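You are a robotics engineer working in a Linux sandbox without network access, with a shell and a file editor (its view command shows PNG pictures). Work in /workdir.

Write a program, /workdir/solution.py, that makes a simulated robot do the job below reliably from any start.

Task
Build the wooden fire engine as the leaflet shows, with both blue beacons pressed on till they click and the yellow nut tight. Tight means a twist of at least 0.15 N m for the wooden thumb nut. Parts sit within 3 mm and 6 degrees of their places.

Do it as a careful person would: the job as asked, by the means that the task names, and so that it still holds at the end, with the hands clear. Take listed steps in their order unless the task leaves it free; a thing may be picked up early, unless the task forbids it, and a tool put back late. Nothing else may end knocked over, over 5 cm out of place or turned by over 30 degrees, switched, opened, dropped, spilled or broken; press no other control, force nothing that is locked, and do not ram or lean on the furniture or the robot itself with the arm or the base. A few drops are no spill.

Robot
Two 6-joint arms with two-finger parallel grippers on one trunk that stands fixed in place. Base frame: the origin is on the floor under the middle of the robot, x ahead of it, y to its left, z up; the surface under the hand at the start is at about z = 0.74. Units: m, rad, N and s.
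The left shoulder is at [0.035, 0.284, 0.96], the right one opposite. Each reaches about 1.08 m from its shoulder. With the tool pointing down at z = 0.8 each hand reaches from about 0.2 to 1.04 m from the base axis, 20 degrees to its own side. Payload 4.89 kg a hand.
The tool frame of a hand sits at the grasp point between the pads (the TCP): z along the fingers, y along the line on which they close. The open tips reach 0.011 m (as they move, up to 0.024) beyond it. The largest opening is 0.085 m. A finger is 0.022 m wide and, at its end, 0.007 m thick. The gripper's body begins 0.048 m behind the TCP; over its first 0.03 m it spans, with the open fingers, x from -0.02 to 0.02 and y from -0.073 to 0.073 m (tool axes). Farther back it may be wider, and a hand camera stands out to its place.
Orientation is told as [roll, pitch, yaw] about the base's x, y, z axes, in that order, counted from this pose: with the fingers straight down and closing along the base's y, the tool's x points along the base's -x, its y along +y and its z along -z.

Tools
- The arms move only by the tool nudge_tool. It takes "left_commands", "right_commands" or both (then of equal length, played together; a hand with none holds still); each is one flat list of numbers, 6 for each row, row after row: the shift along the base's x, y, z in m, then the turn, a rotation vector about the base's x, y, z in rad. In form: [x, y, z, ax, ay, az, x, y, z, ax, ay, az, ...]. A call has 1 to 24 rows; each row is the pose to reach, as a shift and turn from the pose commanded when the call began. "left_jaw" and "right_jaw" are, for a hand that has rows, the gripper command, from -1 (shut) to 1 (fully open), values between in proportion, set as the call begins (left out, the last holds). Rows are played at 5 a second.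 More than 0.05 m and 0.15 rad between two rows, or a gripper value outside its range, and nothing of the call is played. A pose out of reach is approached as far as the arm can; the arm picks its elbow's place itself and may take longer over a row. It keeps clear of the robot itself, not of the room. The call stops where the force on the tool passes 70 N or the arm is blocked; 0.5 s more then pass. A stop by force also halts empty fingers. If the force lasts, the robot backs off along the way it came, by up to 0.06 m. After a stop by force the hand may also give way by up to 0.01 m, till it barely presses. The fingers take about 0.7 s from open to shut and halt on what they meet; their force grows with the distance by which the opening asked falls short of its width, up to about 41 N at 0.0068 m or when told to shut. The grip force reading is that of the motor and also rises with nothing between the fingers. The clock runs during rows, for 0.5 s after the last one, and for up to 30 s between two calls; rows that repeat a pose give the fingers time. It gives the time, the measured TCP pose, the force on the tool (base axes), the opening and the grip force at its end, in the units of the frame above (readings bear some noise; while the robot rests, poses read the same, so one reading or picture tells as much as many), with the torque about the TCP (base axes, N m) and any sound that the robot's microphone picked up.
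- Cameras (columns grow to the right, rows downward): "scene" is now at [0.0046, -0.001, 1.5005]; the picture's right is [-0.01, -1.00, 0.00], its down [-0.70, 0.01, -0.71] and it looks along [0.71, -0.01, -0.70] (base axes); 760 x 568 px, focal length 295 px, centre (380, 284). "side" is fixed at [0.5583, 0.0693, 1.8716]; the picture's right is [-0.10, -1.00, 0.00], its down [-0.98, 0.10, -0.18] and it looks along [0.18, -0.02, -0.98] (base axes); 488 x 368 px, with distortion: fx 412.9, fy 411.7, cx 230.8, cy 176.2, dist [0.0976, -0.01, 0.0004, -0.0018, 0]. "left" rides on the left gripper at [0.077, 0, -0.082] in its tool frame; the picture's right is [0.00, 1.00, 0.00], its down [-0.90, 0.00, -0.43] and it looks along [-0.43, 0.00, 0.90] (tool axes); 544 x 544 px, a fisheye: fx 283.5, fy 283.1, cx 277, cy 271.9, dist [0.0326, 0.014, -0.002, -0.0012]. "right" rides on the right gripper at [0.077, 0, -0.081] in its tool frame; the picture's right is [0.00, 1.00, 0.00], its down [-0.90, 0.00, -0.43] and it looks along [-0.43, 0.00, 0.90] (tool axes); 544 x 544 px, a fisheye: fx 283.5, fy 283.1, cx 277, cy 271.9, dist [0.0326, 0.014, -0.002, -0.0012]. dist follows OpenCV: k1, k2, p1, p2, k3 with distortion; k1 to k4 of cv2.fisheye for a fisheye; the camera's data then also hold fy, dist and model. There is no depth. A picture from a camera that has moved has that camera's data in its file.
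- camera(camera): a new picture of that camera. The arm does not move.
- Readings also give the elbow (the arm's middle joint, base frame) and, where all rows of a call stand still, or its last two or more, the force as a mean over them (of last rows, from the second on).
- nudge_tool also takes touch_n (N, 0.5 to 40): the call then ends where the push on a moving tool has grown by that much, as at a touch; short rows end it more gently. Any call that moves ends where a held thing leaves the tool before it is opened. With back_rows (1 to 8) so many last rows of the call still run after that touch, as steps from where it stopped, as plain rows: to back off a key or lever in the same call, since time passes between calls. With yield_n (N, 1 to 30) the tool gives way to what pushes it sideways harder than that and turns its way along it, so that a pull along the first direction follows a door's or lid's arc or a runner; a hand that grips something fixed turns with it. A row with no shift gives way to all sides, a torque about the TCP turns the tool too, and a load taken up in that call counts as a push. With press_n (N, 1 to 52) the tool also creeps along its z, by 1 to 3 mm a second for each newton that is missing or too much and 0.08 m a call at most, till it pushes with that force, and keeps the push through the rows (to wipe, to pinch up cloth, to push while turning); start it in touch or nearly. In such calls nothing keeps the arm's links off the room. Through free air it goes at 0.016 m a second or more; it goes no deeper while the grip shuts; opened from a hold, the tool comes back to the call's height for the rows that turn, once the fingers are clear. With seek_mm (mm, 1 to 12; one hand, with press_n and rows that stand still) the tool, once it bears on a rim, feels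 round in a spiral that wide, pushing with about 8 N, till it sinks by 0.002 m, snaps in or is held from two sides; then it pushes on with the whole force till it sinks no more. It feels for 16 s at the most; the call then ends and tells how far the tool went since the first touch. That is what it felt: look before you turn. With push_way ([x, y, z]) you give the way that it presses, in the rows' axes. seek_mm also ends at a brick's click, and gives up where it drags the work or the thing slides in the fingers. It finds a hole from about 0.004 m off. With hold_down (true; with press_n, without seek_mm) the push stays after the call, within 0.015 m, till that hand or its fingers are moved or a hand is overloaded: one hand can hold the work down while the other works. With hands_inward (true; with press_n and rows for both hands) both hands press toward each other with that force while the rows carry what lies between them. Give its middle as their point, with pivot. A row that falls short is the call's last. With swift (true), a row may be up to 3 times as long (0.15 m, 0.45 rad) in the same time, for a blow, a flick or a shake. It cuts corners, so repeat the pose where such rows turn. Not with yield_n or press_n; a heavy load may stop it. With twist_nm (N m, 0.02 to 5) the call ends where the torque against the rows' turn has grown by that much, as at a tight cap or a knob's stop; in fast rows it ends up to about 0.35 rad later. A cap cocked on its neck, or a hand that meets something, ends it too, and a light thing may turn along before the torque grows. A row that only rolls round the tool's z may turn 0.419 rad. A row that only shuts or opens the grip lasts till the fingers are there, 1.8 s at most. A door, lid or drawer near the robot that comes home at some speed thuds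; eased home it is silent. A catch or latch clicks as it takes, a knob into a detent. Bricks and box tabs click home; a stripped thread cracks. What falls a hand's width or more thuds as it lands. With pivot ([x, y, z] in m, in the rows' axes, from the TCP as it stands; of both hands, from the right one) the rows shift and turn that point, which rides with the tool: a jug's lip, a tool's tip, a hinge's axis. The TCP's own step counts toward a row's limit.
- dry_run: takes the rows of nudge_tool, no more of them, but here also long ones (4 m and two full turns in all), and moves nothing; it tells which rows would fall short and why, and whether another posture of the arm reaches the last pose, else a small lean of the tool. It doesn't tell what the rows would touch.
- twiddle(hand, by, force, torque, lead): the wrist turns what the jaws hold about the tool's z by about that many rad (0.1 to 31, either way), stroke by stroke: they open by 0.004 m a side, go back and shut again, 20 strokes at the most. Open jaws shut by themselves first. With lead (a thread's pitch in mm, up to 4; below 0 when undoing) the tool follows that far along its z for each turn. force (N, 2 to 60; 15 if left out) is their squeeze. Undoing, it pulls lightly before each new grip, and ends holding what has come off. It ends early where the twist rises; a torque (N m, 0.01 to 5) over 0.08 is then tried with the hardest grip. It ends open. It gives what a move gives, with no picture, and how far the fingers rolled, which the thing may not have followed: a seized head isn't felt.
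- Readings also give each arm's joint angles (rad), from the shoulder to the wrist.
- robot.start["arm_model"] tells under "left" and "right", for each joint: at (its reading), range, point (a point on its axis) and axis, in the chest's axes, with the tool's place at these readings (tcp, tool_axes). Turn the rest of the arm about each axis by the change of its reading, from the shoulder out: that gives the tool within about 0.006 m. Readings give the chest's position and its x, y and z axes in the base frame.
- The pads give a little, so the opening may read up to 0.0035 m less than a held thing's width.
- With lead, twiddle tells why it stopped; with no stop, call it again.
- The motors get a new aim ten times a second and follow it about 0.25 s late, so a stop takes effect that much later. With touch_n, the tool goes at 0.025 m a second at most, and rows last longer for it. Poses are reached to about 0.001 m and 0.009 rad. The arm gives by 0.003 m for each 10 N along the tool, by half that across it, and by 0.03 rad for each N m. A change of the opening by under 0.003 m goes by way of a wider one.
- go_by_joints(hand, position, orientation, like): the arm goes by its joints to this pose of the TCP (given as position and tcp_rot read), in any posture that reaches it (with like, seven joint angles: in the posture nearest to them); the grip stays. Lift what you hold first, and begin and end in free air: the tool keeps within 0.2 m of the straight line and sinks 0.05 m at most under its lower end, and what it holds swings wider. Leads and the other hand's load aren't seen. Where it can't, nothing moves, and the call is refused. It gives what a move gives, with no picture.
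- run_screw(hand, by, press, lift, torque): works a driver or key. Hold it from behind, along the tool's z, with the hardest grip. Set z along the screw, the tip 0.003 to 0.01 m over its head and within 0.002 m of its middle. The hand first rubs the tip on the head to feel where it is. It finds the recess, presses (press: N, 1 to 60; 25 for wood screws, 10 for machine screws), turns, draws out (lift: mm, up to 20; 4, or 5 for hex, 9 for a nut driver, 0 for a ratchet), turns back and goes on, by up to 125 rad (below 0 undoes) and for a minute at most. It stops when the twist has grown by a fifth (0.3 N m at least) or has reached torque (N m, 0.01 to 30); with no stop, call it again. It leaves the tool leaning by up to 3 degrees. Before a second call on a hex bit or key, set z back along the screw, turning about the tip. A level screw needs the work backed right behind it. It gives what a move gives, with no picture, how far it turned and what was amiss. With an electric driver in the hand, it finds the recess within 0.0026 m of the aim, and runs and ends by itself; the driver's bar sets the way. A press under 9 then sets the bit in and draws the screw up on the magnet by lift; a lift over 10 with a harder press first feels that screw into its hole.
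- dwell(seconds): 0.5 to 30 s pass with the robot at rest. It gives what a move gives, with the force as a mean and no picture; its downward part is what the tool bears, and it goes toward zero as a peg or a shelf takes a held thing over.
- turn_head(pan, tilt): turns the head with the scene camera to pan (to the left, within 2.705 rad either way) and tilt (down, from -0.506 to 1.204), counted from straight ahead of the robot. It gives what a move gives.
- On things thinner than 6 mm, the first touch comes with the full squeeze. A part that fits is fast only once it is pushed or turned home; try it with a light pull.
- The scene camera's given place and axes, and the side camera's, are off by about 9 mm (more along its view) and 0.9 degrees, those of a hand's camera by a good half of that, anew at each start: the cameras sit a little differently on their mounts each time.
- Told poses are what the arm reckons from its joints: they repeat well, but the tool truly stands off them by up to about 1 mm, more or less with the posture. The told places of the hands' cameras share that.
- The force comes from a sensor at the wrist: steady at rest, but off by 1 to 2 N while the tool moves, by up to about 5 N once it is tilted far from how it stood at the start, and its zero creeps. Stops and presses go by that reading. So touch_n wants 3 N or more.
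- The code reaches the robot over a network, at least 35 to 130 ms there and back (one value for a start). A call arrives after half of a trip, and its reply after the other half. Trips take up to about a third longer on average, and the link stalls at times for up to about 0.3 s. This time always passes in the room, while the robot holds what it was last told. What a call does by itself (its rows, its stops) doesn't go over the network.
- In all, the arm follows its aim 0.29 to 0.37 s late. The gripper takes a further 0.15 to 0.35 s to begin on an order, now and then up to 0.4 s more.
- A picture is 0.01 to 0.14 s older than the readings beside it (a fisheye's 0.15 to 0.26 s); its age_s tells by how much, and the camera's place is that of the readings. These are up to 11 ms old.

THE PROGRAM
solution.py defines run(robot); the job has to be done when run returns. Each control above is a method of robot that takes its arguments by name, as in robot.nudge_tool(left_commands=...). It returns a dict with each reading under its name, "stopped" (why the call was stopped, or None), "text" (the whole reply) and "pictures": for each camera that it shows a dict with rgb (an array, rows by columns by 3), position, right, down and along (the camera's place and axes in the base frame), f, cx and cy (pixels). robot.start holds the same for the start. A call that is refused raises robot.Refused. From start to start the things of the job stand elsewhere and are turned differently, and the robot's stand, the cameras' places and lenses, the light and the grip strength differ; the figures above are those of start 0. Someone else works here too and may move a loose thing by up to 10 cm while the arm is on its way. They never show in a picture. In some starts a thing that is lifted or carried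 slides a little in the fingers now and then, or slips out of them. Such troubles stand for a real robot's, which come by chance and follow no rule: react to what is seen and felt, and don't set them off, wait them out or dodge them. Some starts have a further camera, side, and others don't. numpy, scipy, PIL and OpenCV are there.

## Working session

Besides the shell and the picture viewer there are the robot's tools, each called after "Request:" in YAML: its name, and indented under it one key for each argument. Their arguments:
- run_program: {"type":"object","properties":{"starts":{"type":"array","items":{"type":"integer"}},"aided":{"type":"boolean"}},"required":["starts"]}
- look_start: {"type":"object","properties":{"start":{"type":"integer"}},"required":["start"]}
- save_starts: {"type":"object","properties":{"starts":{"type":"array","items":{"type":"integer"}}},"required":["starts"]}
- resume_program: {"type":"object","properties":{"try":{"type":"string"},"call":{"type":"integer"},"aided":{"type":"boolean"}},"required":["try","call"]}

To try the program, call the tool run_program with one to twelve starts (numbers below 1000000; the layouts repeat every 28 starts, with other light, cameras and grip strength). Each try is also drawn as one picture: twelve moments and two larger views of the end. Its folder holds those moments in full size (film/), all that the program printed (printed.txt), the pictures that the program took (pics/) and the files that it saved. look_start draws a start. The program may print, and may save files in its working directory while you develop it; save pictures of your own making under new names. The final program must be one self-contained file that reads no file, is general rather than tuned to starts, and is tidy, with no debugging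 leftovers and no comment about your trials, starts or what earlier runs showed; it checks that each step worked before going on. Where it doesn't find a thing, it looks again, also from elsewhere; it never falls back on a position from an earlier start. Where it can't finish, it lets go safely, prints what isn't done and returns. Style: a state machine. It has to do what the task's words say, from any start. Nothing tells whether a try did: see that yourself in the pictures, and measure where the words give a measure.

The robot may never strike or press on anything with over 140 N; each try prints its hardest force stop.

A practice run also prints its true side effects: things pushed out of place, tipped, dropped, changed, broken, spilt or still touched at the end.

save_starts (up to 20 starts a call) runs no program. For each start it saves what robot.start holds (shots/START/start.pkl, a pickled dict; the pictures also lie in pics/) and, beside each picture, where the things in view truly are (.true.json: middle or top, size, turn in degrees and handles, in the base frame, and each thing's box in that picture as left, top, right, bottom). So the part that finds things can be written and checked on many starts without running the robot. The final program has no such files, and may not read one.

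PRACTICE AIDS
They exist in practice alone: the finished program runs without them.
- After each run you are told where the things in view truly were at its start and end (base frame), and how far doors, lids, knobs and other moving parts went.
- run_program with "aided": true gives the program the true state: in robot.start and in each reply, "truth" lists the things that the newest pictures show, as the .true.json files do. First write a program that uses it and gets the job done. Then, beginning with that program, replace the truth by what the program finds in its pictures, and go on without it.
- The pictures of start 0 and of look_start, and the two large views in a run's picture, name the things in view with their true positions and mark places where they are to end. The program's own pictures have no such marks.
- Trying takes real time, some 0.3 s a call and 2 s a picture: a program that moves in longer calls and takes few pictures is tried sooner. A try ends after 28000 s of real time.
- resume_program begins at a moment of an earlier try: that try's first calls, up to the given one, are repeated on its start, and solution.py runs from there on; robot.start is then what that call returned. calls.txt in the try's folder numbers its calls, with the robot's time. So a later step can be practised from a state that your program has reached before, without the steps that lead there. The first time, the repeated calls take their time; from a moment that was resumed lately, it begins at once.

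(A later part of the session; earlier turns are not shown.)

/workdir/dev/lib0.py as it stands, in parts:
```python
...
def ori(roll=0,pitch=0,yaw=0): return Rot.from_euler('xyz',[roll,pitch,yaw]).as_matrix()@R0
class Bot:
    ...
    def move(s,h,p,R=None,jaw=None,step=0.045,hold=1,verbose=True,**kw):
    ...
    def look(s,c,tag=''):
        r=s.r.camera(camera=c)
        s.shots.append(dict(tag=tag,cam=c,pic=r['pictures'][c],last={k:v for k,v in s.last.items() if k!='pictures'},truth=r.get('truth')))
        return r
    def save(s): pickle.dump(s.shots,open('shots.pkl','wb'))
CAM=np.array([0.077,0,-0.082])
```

Request:
run_program:
  starts: [0]
  aided: true

```text
start 0: the program ran to its end; ended at 41 s after 44 calls; force stops 0; side effects: none; picture: runs/003_start0/film.png
truly, at the start (base frame, m): fire engine chassis middle [0.826, -0.006, 0.808], turned -92.0 degrees; cab block middle [0.798, 0.219, 0.753], turned 16.0 degrees; cab wall middle [0.992, -0.001, 0.759], turned 22.0 degrees; cab roof middle [0.943, 0.345, 0.745], turned 60.0 degrees; firefighter figure middle [0.907, 0.238, 0.77], turned -180.0 degrees; firefighter figure middle [0.616, -0.288, 0.77], turned -145.0 degrees; water tank block middle [0.88, -0.224, 0.758], turned 104.0 degrees; locker block middle [0.709, -0.073, 0.758], turned 101.0 degrees; deck board middle [0.893, -0.378, 0.745], turned 119.0 degrees; ladder rest middle [0.662, 0.087, 0.747], turned 54.0 degrees; turntable ring middle [0.794, -0.234, 0.747], turned 156.0 degrees; toy ladder middle [0.748, 0.062, 0.746], turned -107.0 degrees; hose reel middle [0.688, -0.207, 0.753], turned -169.0 degrees; blue beacon middle [0.762, 0.339, 0.75], turned 82.0 degrees; blue beacon middle [0.678, 0.369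, 0.75], turned -94.0 degrees; wooden thumb nut middle [0.688, 0.282, 0.748], turned 163.0 degrees
truly, at the end (base frame, m): fire engine chassis middle [0.826, -0.006, 0.808], turned -92.0 degrees; cab block middle [0.798, 0.219, 0.753], turned 16.0 degrees; cab wall middle [0.992, -0.001, 0.759], turned 22.0 degrees; cab roof middle [0.943, 0.345, 0.745], turned 60.0 degrees; firefighter figure middle [0.907, 0.238, 0.77], turned -180.0 degrees; firefighter figure middle [0.616, -0.288, 0.77], turned -145.0 degrees; water tank block middle [0.88, -0.224, 0.758], turned 104.0 degrees; locker block middle [0.709, -0.073, 0.758], turned 101.0 degrees; deck board middle [0.893, -0.378, 0.745], turned 119.0 degrees; ladder rest middle [0.662, 0.087, 0.747], turned 54.0 degrees; turntable ring middle [0.794, -0.234, 0.747], turned 156.0 degrees; toy ladder middle [0.748, 0.062, 0.746], turned -107.0 degrees; hose reel middle [0.688, -0.207, 0.753], turned -169.0 degrees; blue beacon middle [0.762, 0.339, 0.75], turned 82.0 degrees; blue beacon middle [0.678, 0.369, 0.75], turned -94.0 degrees; wooden thumb nut middle [0.688, 0.282, 0.748], turned 163.0 degrees
9, 0.9457] [-0.005, -0.576, 0.002] F [-1.6, -0.5, 0.9] T [0.06, -0.12, 0.1] w 0.0853 0.0 None []
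13.3 left aim [1.0858 0.125  0.918 ] got [0.9978, 0.4057, 0.9456] [-0.005, -0.576, 0.0] F [-1.5, -0.6, 0.7] T [0.06, -0.11, 0.08] w 0.0853 0.0 None []
14.9 left aim [1.0858 0.045  0.918 ] got [0.998, 0.3257, 0.9456] [-0.005, -0.576, 0.0] F [-1.9, -0.5, 1.0] T [0.08, -0.14, 0.08] w 0.0853 0.1 None []
16.6 left aim [ 1.0858 -0.035   0.918 ] got [0.9977, 0.246, 0.946] [-0.005, -0.576, 0.002] F [-1.3, -1.0, 0.9] T [0.13, -0.09, 0.1] w 0.0853 0.1 None []
18.3 left aim [ 1.0858 -0.115   0.918 ] got [0.9975, 0.1657, 0.9458] [-0.004, -0.576, 0.0] F [-1.5, -0.6, 1.3] T [0.07, -0.08, 0.08] w 0.0853 0.0 None []
21.1 left aim [1.0426 0.205  0.8508] got [0.9542, 0.4865, 0.8787] [-0.005, -0.578, 0.0] F [-1.2, -0.8, 0.6] T [0.12, -0.09, 0.09] w 0.0853 0.1 None []
22.7 left aim [1.0426 0.125  0.8508] got [0.9545, 0.4055, 0.8785] [-0.005, -0.576, 0.0] F [-1.5, -0.7, 1.1] T [0.07, -0.06, 0.09] w 0.0853 0.0 None []
24.5 left aim [1.0426 0.045  0.8508] got [0.9541, 0.3258, 0.8789] [-0.005, -0.576, 0.0] F [-1.2, -0.6, 0.5] T [0.11, -0.08, 0.1] w 0.0853 0.0 None []
26.1 left aim [ 1.0426 -0.035   0.8508] got [0.9545, 0.2459, 0.8783] [-0.004, -0.576, 0.0] F [-1.8, -0.5, 0.8] T [0.09, -0.16, 0.06] w 0.0853 0.0 None []
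27.8 left aim [ 1.0426 -0.115   0.8508] got [0.9541, 0.1659, 0.8789] [-0.004, -0.576, 0.002] F [-1.7, -0.5, 1.0] T [0.09, -0.11, 0.08] w 0.0853 0.0 None []
30.4 left aim [0.85 0.1  0.98] got [0.7618, 0.3808, 1.0078] [-0.007, -0.023, 0.005] F [-0.2, -0.3, -0.3] T [0.04, -0.03, 0.02] w 0.0853 0.0 None []
32.1 left aim [0.78 0.1  0.89] got [0.6919, 0.3805, 0.9181] [-0.007, -0.021, 0.005] F [0.2, -0.1, 0.3] T [0.04, 0.03, 0.01] w 0.0853 0.1 None []
33.8 left aim [0.86 0.1  0.89] got [0.772, 0.3807, 0.9179] [-0.005, -0.021, 0.005] F [-0.6, -0.2, 0.0] T [0.02, -0.08, 0.02] w 0.0853 0.1 None []
35.6 left aim [0.78 0.   0.89] got [0.6916, 0.281, 0.9178] [-0.005, -0.021, 0.005] F [-0.2, -0.3, 0.0] T [0.05, -0.02, 0.03] w 0.0853 0.0 None []
37.2 left aim [0.86 0.   0.89] got [0.7719, 0.2811, 0.9177] [-0.005, -0.021, 0.005] F [-0.2, -0.2, -0.5] T [0.02, -0.04, 0.02] w 0.0853 0.0 None []
39.1 left aim [ 0.78 -0.1   0.89] got [0.6918, 0.1809, 0.9176] [-0.005, -0.021, 0.005] F [-0.3, -0.1, -0.1] T [0.02, -0.04, 0.0] w 0.0853 0.0 None []
40.7 left aim [ 0.86 -0.1   0.89] got [0.7718, 0.1812, 0.9178] [-0.005, -0.021, 0.005] F [0.0, -0.2, -0.3] T [0.02, -0.02, 0.02] w 0.0853 0.0 None []
```

```bash
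cd /workdir; ls runs/003_start0 runs/003_start0/pics | head -30; head -c 5000 runs/003_start0/printed.txt; head -8 runs/003_start0/calls.txt | cut -c1-400
```

```text
runs/003_start0:
calls.txt
film
film.png
pics
printed.txt
shots.pkl
solution.py

runs/003_start0/pics:
000_left.json
000_left.png
000_right.json
000_right.png
000_scene.json
000_scene.png
000_side.json
000_side.png
003_left.json
003_left.png
006_left.json
006_left.png
008_left.json
008_left.png
010_left.json
010_left.png
012_left.json
012_left.png
015_left.json
015_left.png
/workdir/runs/003_start0 ['.link', 'solution.py', 'printed.txt', 'pics'] 2
2.5 left aim [0.85 0.2  1.09] got [0.8494, 0.2004, 1.0898] [0.0, -0.557, 0.002] F [-1.4, -0.1, 0.5] T [0.02, -0.11, 0.05] w 0.0853 0.1 None []
clock: 2.5
left_position: [0.8494, 0.2004, 1.0898]
left_tcp_rot: [0.0, -0.557, 0.002]
left_contact_force: [-1.4, -0.1, 0.5]
left_ft_torque: [0.02, -0.11, 0.05]
left_width: 0.0853
left_gripper_force: 0.1
left_joint angles: [0.127, 0.532, 0.0, 1.253, 2.339, 1.639, 0.108]
left_elbow: [0.2729, 0.3861, 1.3259]
right_position: [0.577, -0.278, 1.0894]
right_tcp_rot: [0.0, -0.002, 0.004]
right_contact_force: [-0.7, 0.4, 0.3]
right_ft_torque: [-0.06, -0.07, 0.0]
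right_width: 0.0853
right_gripper_force: 0.0
right_joint angles: [0.016, 0.072, 0.0, 1.634, 1.707, 1.571, 0.012]
right_elbow: [0.09, -0.4129, 1.384]
left joints allow a turn about the tool's z of: [3.142, -2.793]
chest position: [-0.0001, -0.0002, 0.96]
chest axes: [[1.0, -0.0001, 0.0], [0.0001, 1.0, 0.0], [0.0, 0.0, 1.0]]
head pan, tilt: [-0.01, 0.78]
dict_keys(['stopped', 'text', 'clock', 'left_position', 'left_tcp_rot', 'left_contact_force', 'left_ft_torque', 'left_width', 'left_gripper_force', 'left_joint angles', 'left_elbow', 'right_position', 'right_tcp_rot', 'right_contact_force', 'right_ft_torque', 'right_width', 'right_gripper_force', 'right_joint angles', 'right_elbow', "left joints allow a turn about the tool's z of", 'chest position', 'chest axes', 'head pan, tilt', 'truth', 'pictures'])
4.5 left aim [1.129  0.205  0.9852] got [1.0474, 0.2046, 1.0148] [-0.002, -0.56, 0.001] F [-1.7, -0.9, 1.0] T [0.11, -0.12, 0.09] w 0.0853 0.0 None []
taken dict_keys(['stopped', 'text', 'taken', 'truth', 'pictures'])
5.6 left aim [1.129  0.125  0.9852] got [1.0454, 0.194, 1.0141] [-0.002, -0.564, 0.0] F [-1.6, -0.8, 0.9] T [0.1, -0.09, 0.09] w 0.0853 0.1 None []
6.6 left aim [1.129  0.045  0.9852] got [1.0442, 0.1848, 1.0141] [-0.004, -0.568, 0.0] F [-1.5, -0.5, 0.7] T [0.06, -0.12, 0.07] w 0.0853 0.0 None []
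7.7 left aim [ 1.129  -0.035   0.9852] got [1.0429, 0.1752, 1.0139] [-0.004, -0.576, 0.0] F [-1.7, -0.5, 1.2] T [0.07, -0.1, 0.09] w 0.0853 0.0 None []
8.8 left aim [ 1.129  -0.115   0.9852] got [1.0404, 0.166, 1.0127] [-0.004, -0.576, 0.0] F [-1.6, -0.4, 0.4] T [0.05, -0.14, 0.05] w 0.0853 0.1 None []
11.7 left aim [1.0858 0.205  0.918 ] got [0.9978, 0.4859, 0.9457] [-0.005, -0.576, 0.002] F [-1.6, -0.5, 0.9] T [0.06, -0.12, 0.1] w 0.0853 0.0 None []
13.3 left aim [1.0858 0.125  0.918 ] got [0.9978, 0.4057, 0.9456] [-0.005, -0.576, 0.0] F [-1.5, -0.6, 0.7] T [0.06, -0.11, 0.08] w 0.0853 0.0 None []
14.9 left aim [1.0858 0.045  0.918 ] got [0.998, 0.3257, 0.9456] [-0.005, -0.576, 0.0] F [-1.9, -0.5, 1.0] T [0.08, -0.14, 0.08] w 0.0853 0.1 None []
16.6 left aim [ 1.0858 -0.035   0.918 ] got [0.9977, 0.246, 0.946] [-0.005, -0.576, 0.002] F [-1.3, -1.0, 0.9] T [0.13, -0.09, 0.1] w 0.0853 0.1 None []
18.3 left aim [ 1.0858 -0.115   0.918 ] got [0.9975, 0.1657, 0.9458] [-0.004, -0.576, 0.0] F [-1.5, -0.6, 1.3] T [0.07, -0.08, 0.08] w 0.0853 0.0 None []
21.1 left aim [1.0426 0.205  0.8508] got [0.9542, 0.4865, 0.8787] [-0.005, -0.578, 0.0] F [-1.2, -0.8, 0.6] T [0.12, -0.09, 0.09] w 0.0853 0.1 None []
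22.7 left aim [1.0426 0.125  0.8508] got [0.9545, 0.4055, 0.8785] [-0.005, -0.576, 0.0] F [-1.5, -0.7, 1.1] T [0.07, -0.06, 0.09] w 0.0853 0.0 None []
24.5 left aim [1.0426 0.045  0.8508] got [0.9541, 0.3258, 0.8789] [-0.005, -0.576, 0.0] F [-1.2, -0.6, 0.5] T [0.11, -0.08, 0.1] w 0.0853 0.0 None []
26.1 left aim [ 1.0426 -0.035   0.8508] got [0.9545, 0.2459, 0.8783] [-0.004, -0.576, 0.0] F [-1.8, -0.5, 0.8] T [0.09, -0.16, 0.06] w 0.0853 0.0 None []
27.8 left aim [ 1.0426 -0.115   0.8508] got [0.9541, 0.1659, 0.8789] [-0.004, -0.576, 0.002] F [-1.7, -0.5, 1.0] T [0.09, -0.11, 0.08] w 0.0853 0.0 None []
30.4 left aim [0.85 0.1  0.98] got [0.7618, 0.3808, 1.0078] [-0.007, -0.023, 0.005] F [-0.2, -0.3, -0.3] T [0.04, -0.03, 0.02] w 0.0853 0.0 None []
32.1 left aim [0.78 0.1  0.89] got [0.6919, 0.3805, 0.9181] [-0.007, -0.021, 0.005] F [0.2, -0.1, 0.3] T [0.04, 0.03, 0.01] w 0.0853 0.1 None []
33.8 left aim [0.86 0.1  0.89] got [0.772, 0.3807, 0.9179] [-0.005, -0.021, 0.005] F [-0.6, -0.2, 0.0] T [0.02, -0.08, 0.02] w 0.0853 0.1 None []
35.6 left aim [0.78 0.   0.89] got [0.6916, 0.281, 0.9178] [-0.005, -0.021, 0.005] F [-0.2, -0.3, 0.0] T [0.05, -0.02, 0.03] w 0.0853 0.0 None []
37.2 left aim [0.86 0.   0.89] got [0.7719, 0.2811, 0.9177] [-0.005, -0.021, 0.005] F [-0.2, -0.2, -0.5] T [0.02, -0.04, 0.02] w 0.0853 0.0 None []
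39.1 left aim [ 0.78 -0.1   0.89] got [0.6918, 0.1809, 0.9176] [-0.005, -0.021, 0.005] F [-0.3, -0.1, -0.1] T [0.02, -0.04, 0.0] w 0.0853 0.0 None []
40.7 left aim [ 0.86 -0.1   0.89] got [0.7718, 0.1812, 0.9178] [-0.005, -0.021, 0.005] F [0.0, -0.2, -0.3] T [0.02, -0.02, 0.02] w 0.0853 0.0 None []
1 2.5 s nudge_tool
2 4.5 s nudge_tool
3 4.6 s camera
4 5.6 s nudge_tool
5 5.7 s camera
6 6.6 s nudge_tool
7 6.7 s camera
8 7.7 s nudge_tool
```

```bash
cd /workdir; cat >> dev/lib0.py <<'E'
def ik(h,p,R):
    sg=1 if h=='left' else -1
    base=np.array([0.06,0.42*sg,0.96]); z=R[:,2]
    w=np.array(p)-0.242*z-base
    r=np.hypot(w[0],w[1]); az=np.arctan2(w[1],w[0])+sg*np.arcsin(0.134/r)
    u=np.array([np.cos(az),np.sin(az),0]); n=np.array([-u[1],u[0],0])
    a5=np.cross(z,n); a5/=np.linalg.norm(a5)
    w1=w-0.1*a5; d=np.hypot(w1@u,w1[2])
    c=(d*d-0.425**2-0.392**2)/(2*0.425*0.392)
    q6=np.arctan2(np.cross(a5,-R[:,0])@-z,a5@-R[:,0])*sg
    return dict(q1=-sg*az,d=d,elbow=np.arccos(np.clip(c,-1,1)),q6=q6)
E
cat > dev/t.py <<'E'
exec(open('dev/lib0.py').read())
print(ik('left',[0.8494, 0.2004, 1.0898],ori(0.0, -0.557, 0.002)))
for s in range(4):
    st=pickle.load(open(f'shots/{s}/start.pkl','rb'))
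    for h in('left','right'): print(ik(h,st[h+'_position'],ori(*st[h+'_tcp_rot'])),st[h+'_joint angles'],st['arm_model'][h]['point'][0])
R=ori(0,-np.radians(80),0)@Rot.from_rotvec([0,0,np.pi]).as_matrix()
n=np.array([-0.84,0,0.54]); up=np.array([0.54,0,0.84]); o=np.array([1.04,0.045,0.74])
for v in (0.2,0.12,0.04):
    for y in (0.16,0.08,0,-0.08,-0.16):
        c=o+up*v+[0,y,0]+n*0.185
        print(v,y,np.round(c-R@CAM,3),[np.round(list(ik(h,c-R@CAM,R).values()),3) for h in('left','right')])
E
python3 dev/t.py
```

```text
{'q1': np.float64(0.12744488656301273), 'd': np.float64(0.6623179404509129), 'elbow': np.float64(1.2521793304829043), 'q6': np.float64(0.11005004001471082)}
{'q1': np.float64(0.18395849197378844), 'd': np.float64(0.5439619823966995), 'elbow': np.float64(1.6862820369677283), 'q6': np.float64(0.1819584919737884)} [0.183, 0.023, 0.0, 1.686, 1.707, 1.571, 0.183] [0.06, 0.42, 0.0]
{'q1': np.float64(0.015452433074021943), 'd': np.float64(0.5595138936937407), 'elbow': np.float64(1.6345646342150322), 'q6': np.float64(0.011452410171166143)} [0.016, 0.072, 0.0, 1.634, 1.707, 1.571, 0.012] [0.06, -0.42, 0.0]
{'q1': np.float64(-0.31845512290600386), 'd': np.float64(0.5709172977711903), 'elbow': np.float64(1.5958362756333297), 'q6': np.float64(-0.3204551229060038)} [-0.319, 0.105, 0.0, 1.595, 1.7, 1.571, -0.319] [0.06, 0.42, 0.0]
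{'q1': np.float64(0.3991836146229947), 'd': np.float64(0.6050416239846292), 'elbow': np.float64(1.4752537758558981), 'q6': np.float64(0.40118361462299473)} [0.4, 0.26, 0.0, 1.475, 1.735, 1.571, 0.401] [0.06, -0.42, 0.0]
{'q1': np.float64(0.16389997501550033), 'd': np.float64(0.5590145644724268), 'elbow': np.float64(1.6362443512599376), 'q6': np.float64(0.1638999750155003)} [0.164, 0.25, 0.0, 1.635, 1.887, 1.571, 0.164] [0.06, 0.42, 0.0]
{'q1': np.float64(0.19818617571098734), 'd': np.float64(0.5322645934495124), 'elbow': np.float64(1.7244111816399417), 'q6': np.float64(0.19818617571098734)} [0.197, 0.045, 0.0, 1.724, 1.772, 1.571, 0.197] [0.06, -0.42, 0.0]
{'q1': np.float64(0.08768441112175812), 'd': np.float64(0.626250652763447), 'elbow': np.float64(1.3961375162858616), 'q6': np.float64(0.08768441112175812)} [0.087, 0.36, 0.0, 1.396, 1.756, 1.571, 0.087] [0.06, 0.42, 0.0]
{'q1': np.float64(-0.1536613419166967), 'd': np.float64(0.5009413373408688), 'elbow': np.float64(1.8236215744655104), 'q6': np.float64(-0.15366134191669673)} [-0.154, 0.002, 0.0, 1.824, 1.827, 1.571, -0.152] [0.06, -0.42, 0.0]
0.2 0.16 [1.06  0.205 0.918] [array([ 0.105,  0.769,  0.69 , -3.123]), array([ 0.551,  0.961,  0.   , -3.035])]
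0.2 0.08 [1.06  0.125 0.918] [array([ 0.205,  0.794,  0.475, -3.106]), array([ 0.478,  0.913,  0.   , -3.052])]
0.2 0 [1.06  0.045 0.918] [array([ 0.299,  0.826,  0.   , -3.088]), array([ 0.397,  0.869,  0.   , -3.069])]
0.2 -0.08 [ 1.06  -0.035  0.918] [array([ 0.387,  0.864,  0.   , -3.071]), array([ 0.31 ,  0.831,  0.   , -3.086])]
0.2 -0.16 [ 1.06  -0.115  0.918] [array([ 0.468,  0.907,  0.   , -3.054]), array([ 0.217,  0.798,  0.435, -3.103])]
0.12 0.16 [1.017 0.205 0.851] [array([ 0.111,  0.739,  0.88 , -3.122]), array([ 0.575,  0.937,  0.   , -3.03 ])]
0.12 0.08 [1.017 0.125 0.851] [array([ 0.216,  0.765,  0.715, -3.103]), array([ 0.5  ,  0.888,  0.   , -3.047])]
0.12 0 [1.017 0.045 0.851] [array([ 0.315,  0.798,  0.428, -3.085]), array([ 0.417,  0.843,  0.   , -3.065])]
0.12 -0.08 [ 1.017 -0.035  0.851] [array([ 0.406,  0.837,  0.   , -3.067]), array([ 0.327,  0.803,  0.371, -3.083])]
0.12 -0.16 [ 1.017 -0.115  0.851] [array([ 0.49 ,  0.882,  0.   , -3.049]), array([ 0.229,  0.769,  0.688, -3.101])]
0.04 0.16 [0.974 0.205 0.783] [array([ 0.118,  0.717,  0.999, -3.121]), array([ 0.601,  0.919,  0.   , -3.023])]
0.04 0.08 [0.974 0.125 0.783] [array([ 0.229,  0.744,  0.852, -3.101]), array([ 0.524,  0.869,  0.   , -3.042])]
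0.04 0 [0.974 0.045 0.783] [array([ 0.333,  0.778,  0.621, -3.082]), array([ 0.439,  0.823,  0.   , -3.06 ])]
0.04 -0.08 [ 0.974 -0.035  0.783] [array([ 0.428,  0.818,  0.   , -3.063]), array([ 0.345,  0.783,  0.582, -3.079])]
0.04 -0.16 [ 0.974 -0.115  0.783] [array([ 0.514,  0.863,  0.   , -3.044]), array([ 0.242,  0.748,  0.828, -3.099])]
```

```bash
cd /workdir; cat > dev/e1.py <<'E'
def run(robot):
    b=Bot(robot)
    n=np.array([-0.84,0,0.54]); up=np.array([0.54,0,0.84]); o=np.array([1.04,0.045,0.74])
    for h,ys,sg in (('left',(0.15,0.07,0),1),('right',(-0.15,-0.07),-1)):
        R=ori(0,-np.radians(42),0)
        b.move(h,[0.85,0.2*sg,1.05],R)
        for v in (0.2,0.125,0.05):
            for y in ys:
                for dist in np.arange(0.165,0.4,0.005):
                    c=o+up*v+[0,y,0]+n*dist
                    if ik(h,c-R@CAM,R)['d']<0.808: break
                b.move(h,c-R@CAM,R,hold=2,verbose=False)
                r=b.look(h,'leaf')
        b.move(h,[0.85,0.2*sg,1.05],R)
        b.move(h,[0.8,0.1*sg,0.98],ori())
        for y in (0.22,0.12,0.03):
            for x in (0.68,0.76,0.84):
                b.move(h,[x,y*sg,0.89],ori(),hold=2,verbose=False); b.look(h,'ch')
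        b.move(h,[0.6,0.35*sg,1.05],ori())
    b.save()
E
cat dev/lib0.py dev/e1.py > solution.py
```

```text
(no output)
```

Request:
run_program:
  starts: [0]
  aided: true

```text
start 0: the program ran to its end; ended at 81 s after 74 calls; force stops 0; side effects: none; picture: runs/004_start0/film.png
truly, at the start (base frame, m): fire engine chassis middle [0.826, -0.006, 0.808], turned -92.0 degrees; cab block middle [0.798, 0.219, 0.753], turned 16.0 degrees; cab wall middle [0.992, -0.001, 0.759], turned 22.0 degrees; cab roof middle [0.943, 0.345, 0.745], turned 60.0 degrees; firefighter figure middle [0.907, 0.238, 0.77], turned -180.0 degrees; firefighter figure middle [0.616, -0.288, 0.77], turned -145.0 degrees; water tank block middle [0.88, -0.224, 0.758], turned 104.0 degrees; locker block middle [0.709, -0.073, 0.758], turned 101.0 degrees; deck board middle [0.893, -0.378, 0.745], turned 119.0 degrees; ladder rest middle [0.662, 0.087, 0.747], turned 54.0 degrees; turntable ring middle [0.794, -0.234, 0.747], turned 156.0 degrees; toy ladder middle [0.748, 0.062, 0.746], turned -107.0 degrees; hose reel middle [0.688, -0.207, 0.753], turned -169.0 degrees; blue beacon middle [0.762, 0.339, 0.75], turned 82.0 degrees; blue beacon middle [0.678, 0.369, 0.75], turned -94.0 degrees; wooden thumb nut middle [0.688, 0.282, 0.748], turned 163.0 degrees
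truly, at the end (base frame, m): fire engine chassis middle [0.826, -0.006, 0.808], turned -92.0 degrees; cab block middle [0.798, 0.219, 0.753], turned 16.0 degrees; cab wall middle [0.992, -0.001, 0.759], turned 22.0 degrees; cab roof middle [0.943, 0.345, 0.745], turned 60.0 degrees; firefighter figure middle [0.907, 0.238, 0.77], turned -180.0 degrees; firefighter figure middle [0.616, -0.288, 0.77], turned -145.0 degrees; water tank block middle [0.88, -0.224, 0.758], turned 104.0 degrees; locker block middle [0.709, -0.073, 0.758], turned 101.0 degrees; deck board middle [0.893, -0.378, 0.745], turned 119.0 degrees; ladder rest middle [0.662, 0.087, 0.747], turned 54.0 degrees; turntable ring middle [0.794, -0.234, 0.747], turned 156.0 degrees; toy ladder middle [0.748, 0.062, 0.746], turned -107.0 degrees; hose reel middle [0.688, -0.207, 0.753], turned -169.0 degrees; blue beacon middle [0.762, 0.339, 0.75], turned 82.0 degrees; blue beacon middle [0.678, 0.369, 0.75], turned -94.0 degrees; wooden thumb nut middle [0.688, 0.282, 0.748], turned 163.0 degrees
2.5 left aim [0.85 0.2  1.05] got [0.8494, 0.2005, 1.0498] [-0.003, -0.731, 0.004] F [-1.7, -0.2, 1.0] T [0.04, -0.06, 0.07] w 0.0853 0.1 None []
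21.7 left aim [0.85 0.2  1.05] got [0.8496, 0.2001, 1.0498] [-0.003, -0.733, 0.003] F [-1.9, -0.9, 1.1] T [0.11, -0.08, 0.12] w 0.0853 0.0 None []
23.8 left aim [0.8  0.1  0.98] got [0.7999, 0.1004, 0.9797] [0.006, 0.001, 0.004] F [0.2, -0.2, -0.3] T [0.02, 0.03, 0.03] w 0.0853 0.1 None []
43.4 left aim [0.6  0.35 1.05] got [0.5993, 0.3492, 1.05] [0.0, 0.002, 0.004] F [-0.1, -0.1, -0.3] T [0.02, -0.03, 0.0] w 0.0853 0.0 None []
45.7 right aim [ 0.85 -0.2   1.05] got [0.8498, -0.1996, 1.0503] [0.0, -0.731, -0.002] F [0.4, 0.0, 0.4] T [0.02, 0.11, 0.03] w 0.0853 0.0 None []
59.6 right aim [ 0.85 -0.2   1.05] got [0.8497, -0.1996, 1.0506] [0.0, -0.735, -0.002] F [0.7, 1.2, 0.1] T [-0.09, 0.1, -0.09] w 0.0853 0.1 None []
61.7 right aim [ 0.8  -0.1   0.98] got [0.8001, -0.0993, 0.98] [-0.002, 0.002, -0.005] F [0.0, -0.3, 0.9] T [0.04, 0.01, -0.01] w 0.0853 0.0 None []
81.1 right aim [ 0.6  -0.35  1.05] got [0.5996, -0.3494, 1.0505] [0.0, 0.0, -0.004] F [0.3, 0.0, 0.4] T [-0.01, 0.04, 0.0] w 0.0853 0.0 None []
```

```bash
cd /workdir; cat > dev/cam.py <<'E'
import numpy as np,cv2,pickle
def proj(pic,P):
    Q=(np.asarray(P,float)-pic['position'])@np.array([pic['right'],pic['down'],pic['along']]).T
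    r=np.hypot(Q[...,0],Q[...,1])+1e-12; th=np.arctan2(r,Q[...,2]); k=pic['dist']; t2=th*th
    d=th*(1+t2*(k[0]+t2*(k[1]+t2*(k[2]+t2*k[3]))))/r
    return np.stack([pic['cx']+pic['f']*Q[...,0]*d,pic['cy']+pic['fy']*Q[...,1]*d],-1)
def ray(pic,uv):
    uv=np.asarray(uv,float); x=(uv[...,0]-pic['cx'])/pic['f']; y=(uv[...,1]-pic['cy'])/pic['fy']; d=np.hypot(x,y)+1e-12; th=d.copy(); k=pic['dist']
    for _ in range(12):
        t2=th*th; th=d/(1+t2*(k[0]+t2*(k[1]+t2*(k[2]+t2*k[3]))))
    Q=np.stack([x/d*np.sin(th),y/d*np.sin(th),np.cos(th)],-1)
    return Q@np.array([pic['right'],pic['down'],pic['along']])
def rect(pic,o,ex,ey,w,h,res):
    X,Y=np.meshgrid((np.arange(int(w/res))+.5)*res-w/2,(np.arange(int(h/res))+.5)*res-h/2)
    uv=proj(pic,np.array(o)+X[...,None]*np.array(ex)+Y[...,None]*np.array(ey)).astype(np.float32)
    return cv2.remap(pic['rgb'],uv[...,0],uv[...,1],cv2.INTER_CUBIC)
def save(n,im): cv2.imwrite(n,np.ascontiguousarray(im[:,:,::-1]))
E
cat > dev/t.py <<'E'
from cam import *
S=pickle.load(open('runs/004_start0/shots.pkl','rb'))
L=[s for s in S if s['tag']=='leaf']
up=np.array([0.54,0,0.84]); o=np.array([1.04,0.045,0.74])
g={};i=0
for ys in((0.15,0.07,0),(-0.15,-0.07)):
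    for v in (0.2,0.125,0.05):
        for y in ys:
            g[v,y]=L[i]['pic'];i+=1
for k,v in enumerate((0.2,0.125,0.05)):
    ims=[rect(g[v,y],o+up*v+[0,y,0],[0,-1,0],-up,0.12,0.12,0.0002) for y in(0.15,0.07,0,-0.07,-0.15)]
    ims.append(ims[0]*0)
    save(f'dev/leaf{k}.png',np.vstack([np.hstack(ims[:3]),np.hstack(ims[3:])]))
print(S[-1]['truth'])
E
python3 dev/t.py
```

```text
[{'name': 'fire engine chassis', 'centre': [0.826, -0.006, 0.808], 'size': [0.307, 0.06, 0.105], 'yaw': -92.0, 'tilt': 0, 'foot_top_z': [0.756, 0.861]}, {'name': 'cab block', 'centre': [0.798, 0.219, 0.753], 'size': [0.072, 0.056, 0.026], 'yaw': 16.0, 'tilt': 0, 'foot_top_z': [0.74, 0.766]}, {'name': 'cab wall', 'centre': [0.992, -0.001, 0.759], 'size': [0.032, 0.056, 0.038], 'yaw': 22.0, 'tilt': 0, 'foot_top_z': [0.74, 0.778]}, {'name': 'cab roof', 'centre': [0.943, 0.345, 0.745], 'size': [0.068, 0.056, 0.011], 'yaw': 60.0, 'tilt': 0, 'foot_top_z': [0.74, 0.751]}, {'name': 'firefighter figure', 'centre': [0.907, 0.238, 0.77], 'size': [0.022, 0.022, 0.061], 'yaw': -180.0, 'tilt': 0, 'foot_top_z': [0.74, 0.801]}, {'name': 'firefighter figure', 'centre': [0.616, -0.288, 0.77], 'size': [0.022, 0.022, 0.061], 'yaw': -145.0, 'tilt': 0, 'foot_top_z': [0.74, 0.801]}, {'name': 'water tank block', 'centre': [0.88, -0.224, 0.758], 'size': [0.066, 0.056, 0.036], 'yaw': 104.0, 'tilt': 0, 'foot_top_z': [0.74, 0.776]}, {'name': 'locker block', 'centre': [0.709, -0.073, 0.758], 'size': [0.066, 0.056, 0.036], 'yaw': 101.0, 'tilt': 0, 'foot_top_z': [0.74, 0.776]}, {'name': 'deck board', 'centre': [0.893, -0.378, 0.745], 'size': [0.134, 0.056, 0.01], 'yaw': 119.0, 'tilt': 0, 'foot_top_z': [0.74, 0.75]}, {'name': 'ladder rest', 'centre': [0.662, 0.087, 0.747], 'size': [0.022, 0.044, 0.014], 'yaw': 54.0, 'tilt':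 0, 'foot_top_z': [0.74, 0.754]}, {'name': 'turntable ring', 'centre': [0.794, -0.234, 0.747], 'size': [0.038, 0.038, 0.014], 'yaw': 156.0, 'tilt': 0, 'foot_top_z': [0.74, 0.754]}, {'name': 'toy ladder', 'centre': [0.748, 0.062, 0.746], 'size': [0.142, 0.038, 0.012], 'yaw': -107.0, 'tilt': 0, 'foot_top_z': [0.74, 0.752]}, {'name': 'hose reel', 'centre': [0.688, -0.207, 0.753], 'size': [0.034, 0.034, 0.026], 'yaw': -169.0, 'tilt': 0, 'foot_top_z': [0.74, 0.766]}, {'name': 'blue beacon', 'centre': [0.762, 0.339, 0.75], 'size': [0.018, 0.018, 0.021], 'yaw': 82.0, 'tilt': 0, 'foot_top_z': [0.74, 0.761]}, {'name': 'blue beacon', 'centre': [0.678, 0.369, 0.75], 'size': [0.018, 0.018, 0.021], 'yaw': -94.0, 'tilt': 0, 'foot_top_z': [0.74, 0.761]}, {'name': 'wooden thumb nut', 'centre': [0.688, 0.282, 0.748], 'size': [0.028, 0.032, 0.016], 'yaw': 163.0, 'tilt': 0, 'foot_top_z': [0.74, 0.756]}]
```

View /workdir/dev/leaf0.png

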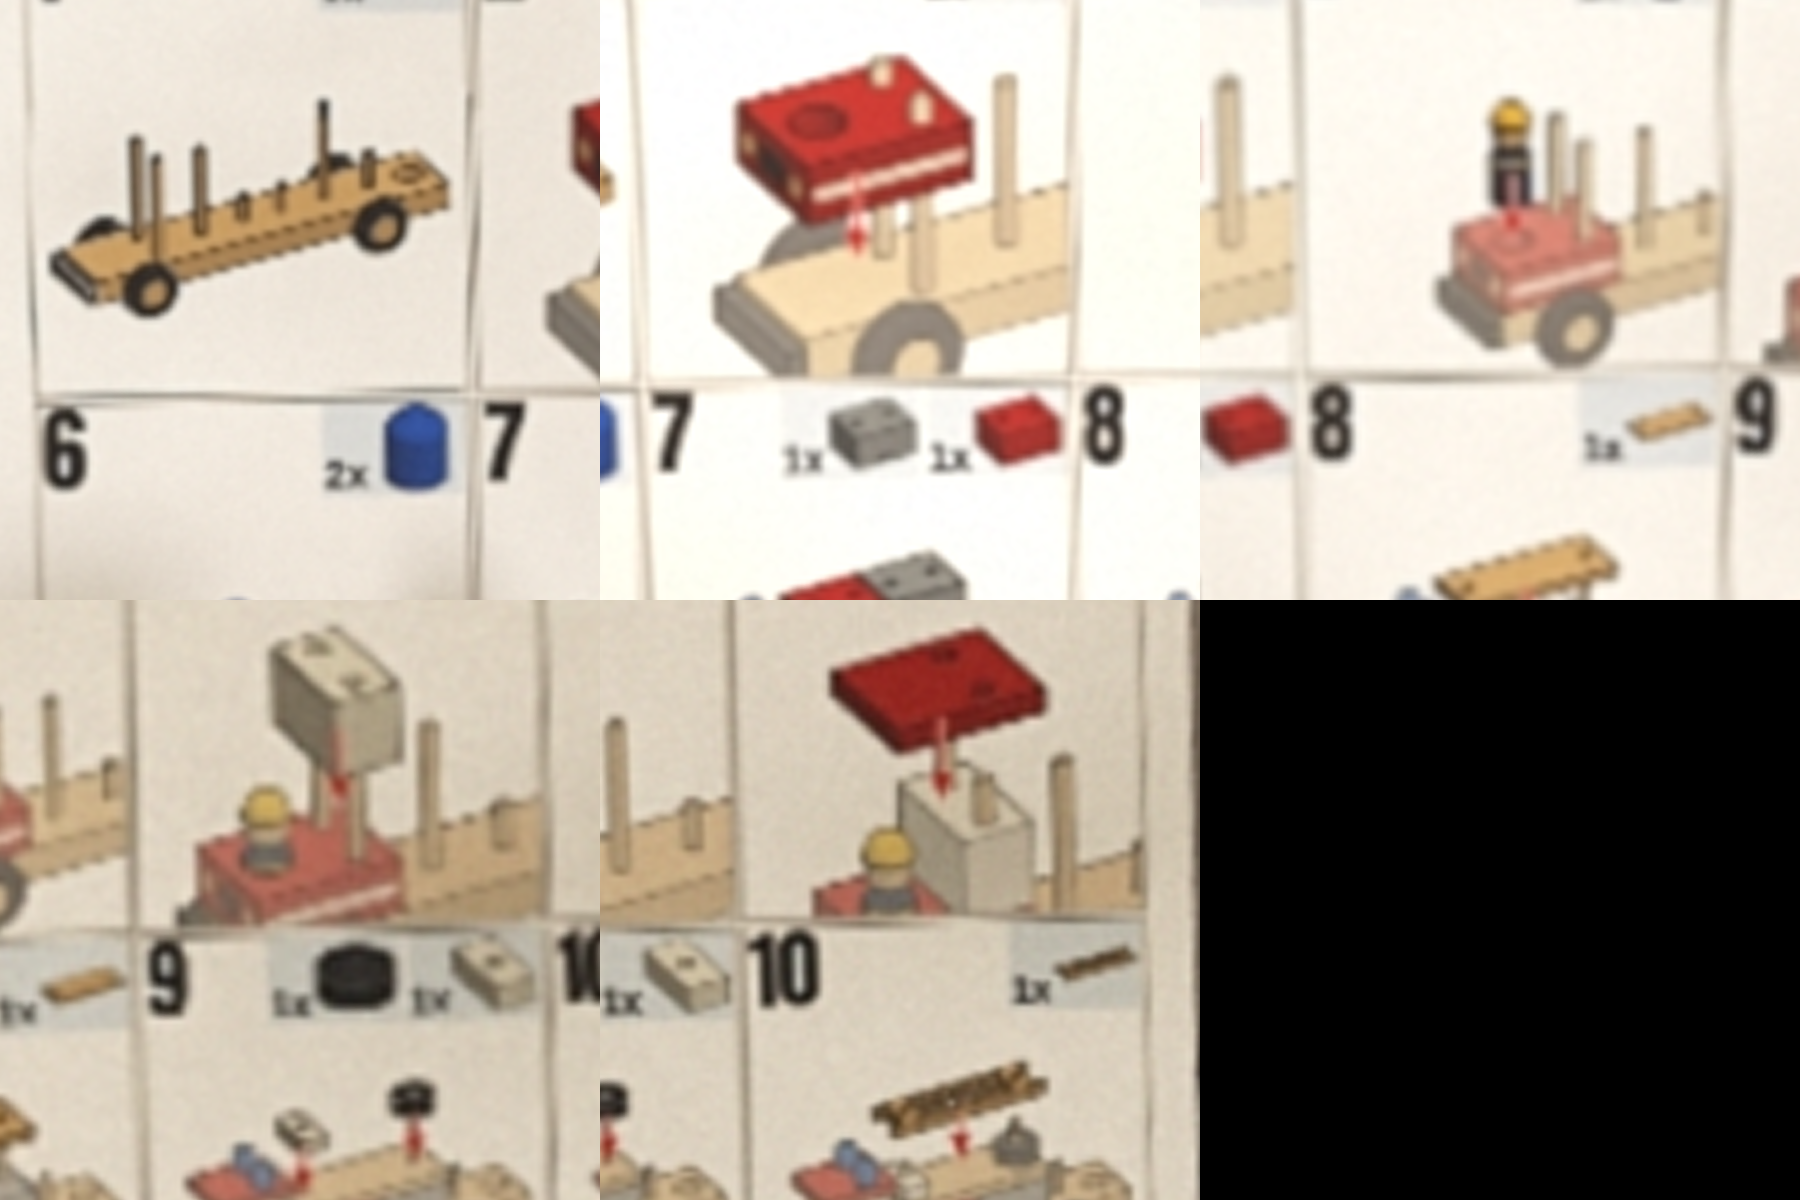

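View /workdir/dev/leaf1.png

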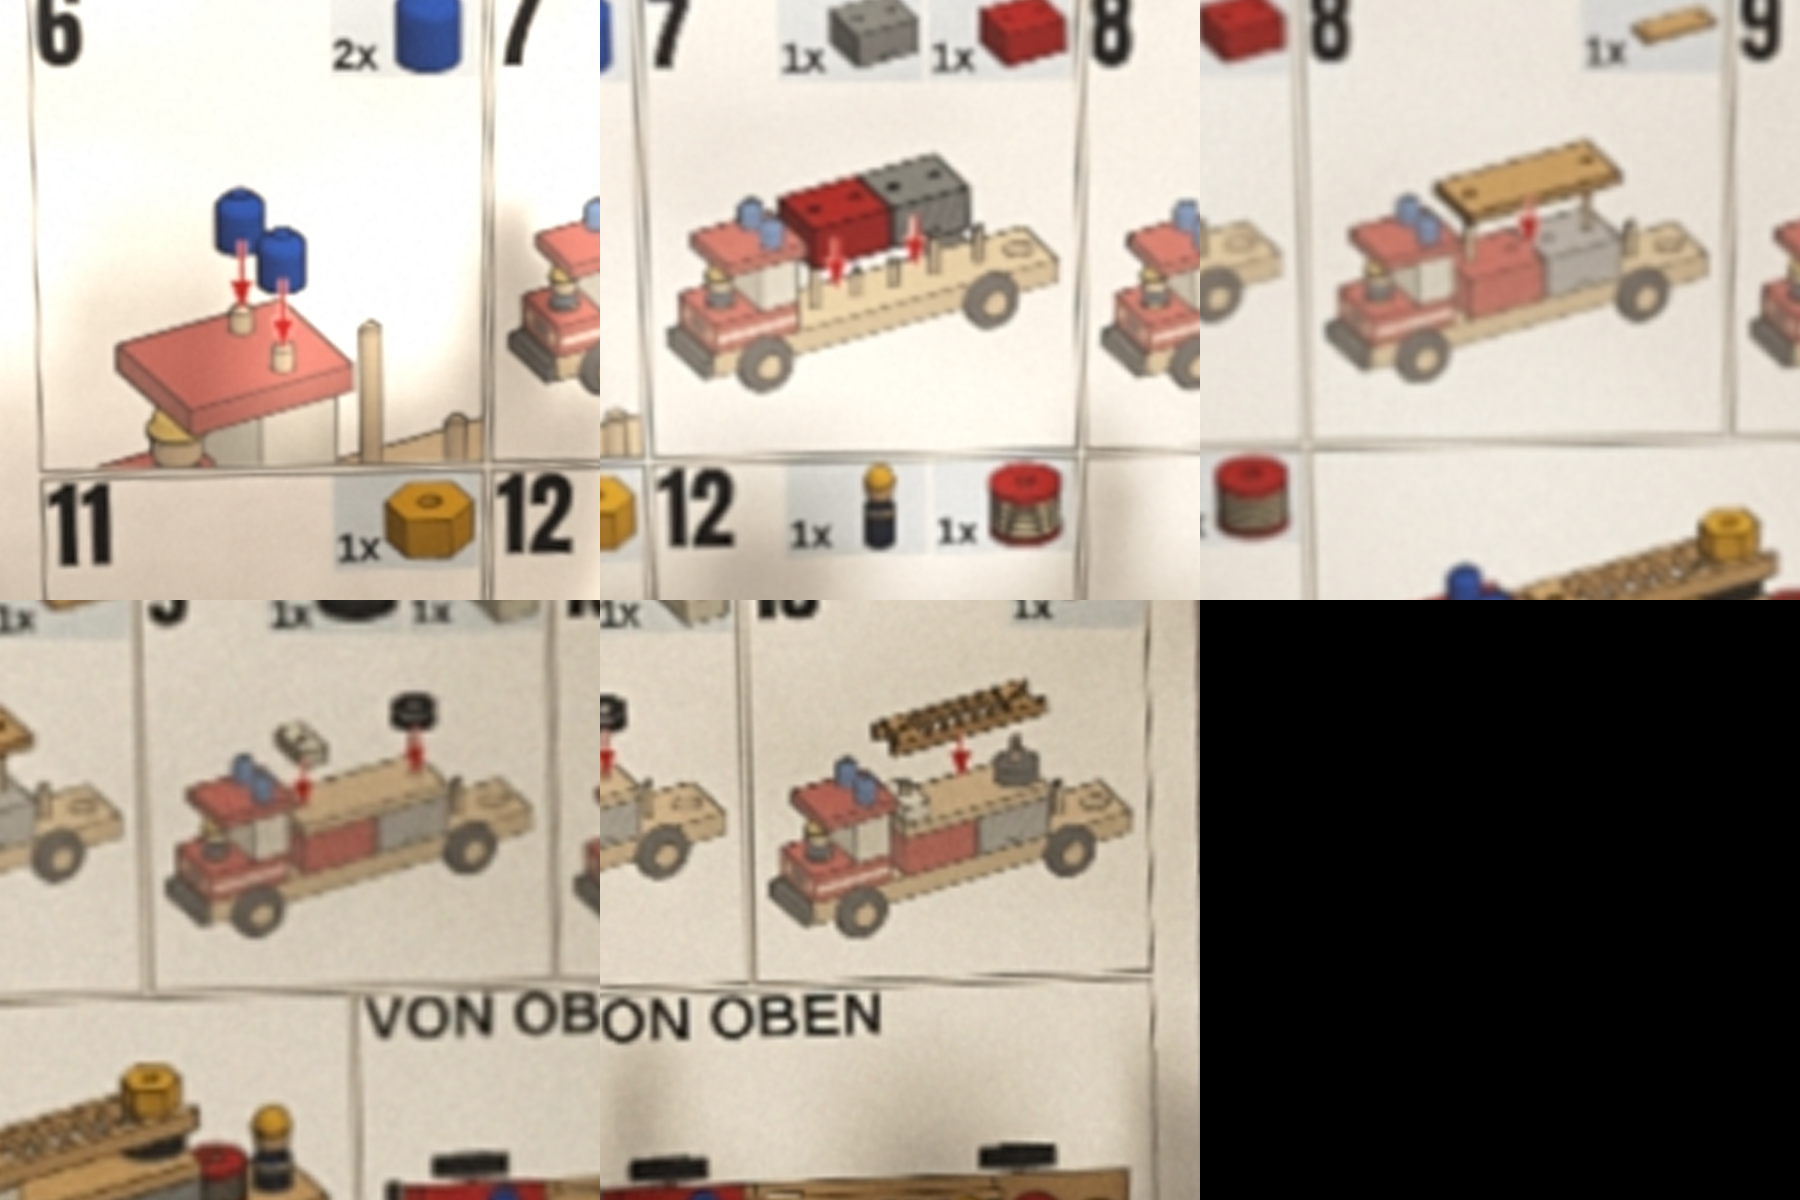

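View /workdir/dev/leaf2.png

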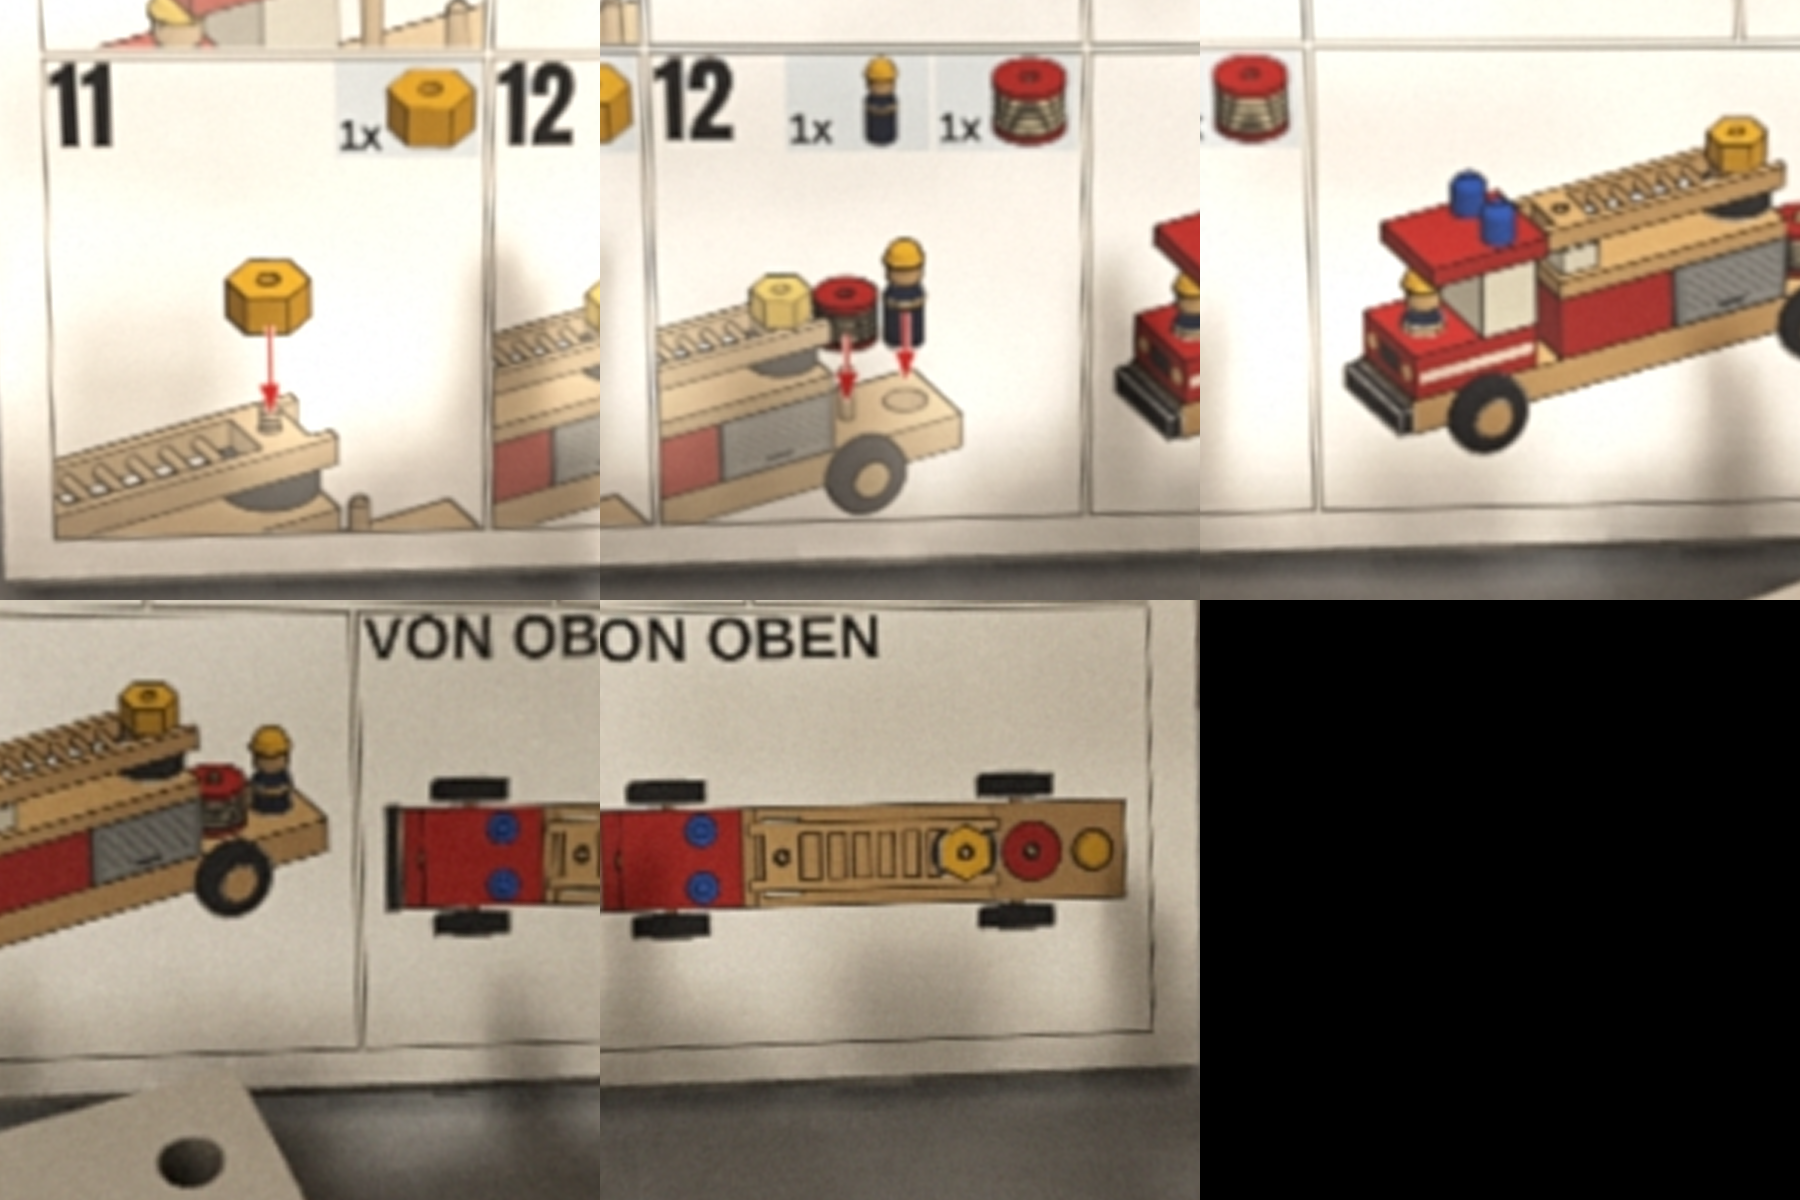

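```bash
cd /workdir
cat > dev/t.py <<'E'
from cam import *
S=pickle.load(open('runs/004_start0/shots.pkl','rb'))
L=[s for s in S if s['tag']=='ch']
ims=[L[i]['pic']['rgb'] for i in (0,1,2,6,7,5,9,10,11,12,13,14)]
save('dev/m.png',np.vstack([np.hstack(ims[i*4:i*4+4]) for i in range(3)]))
E
python3 dev/t.py
```

```text
(no output)
```

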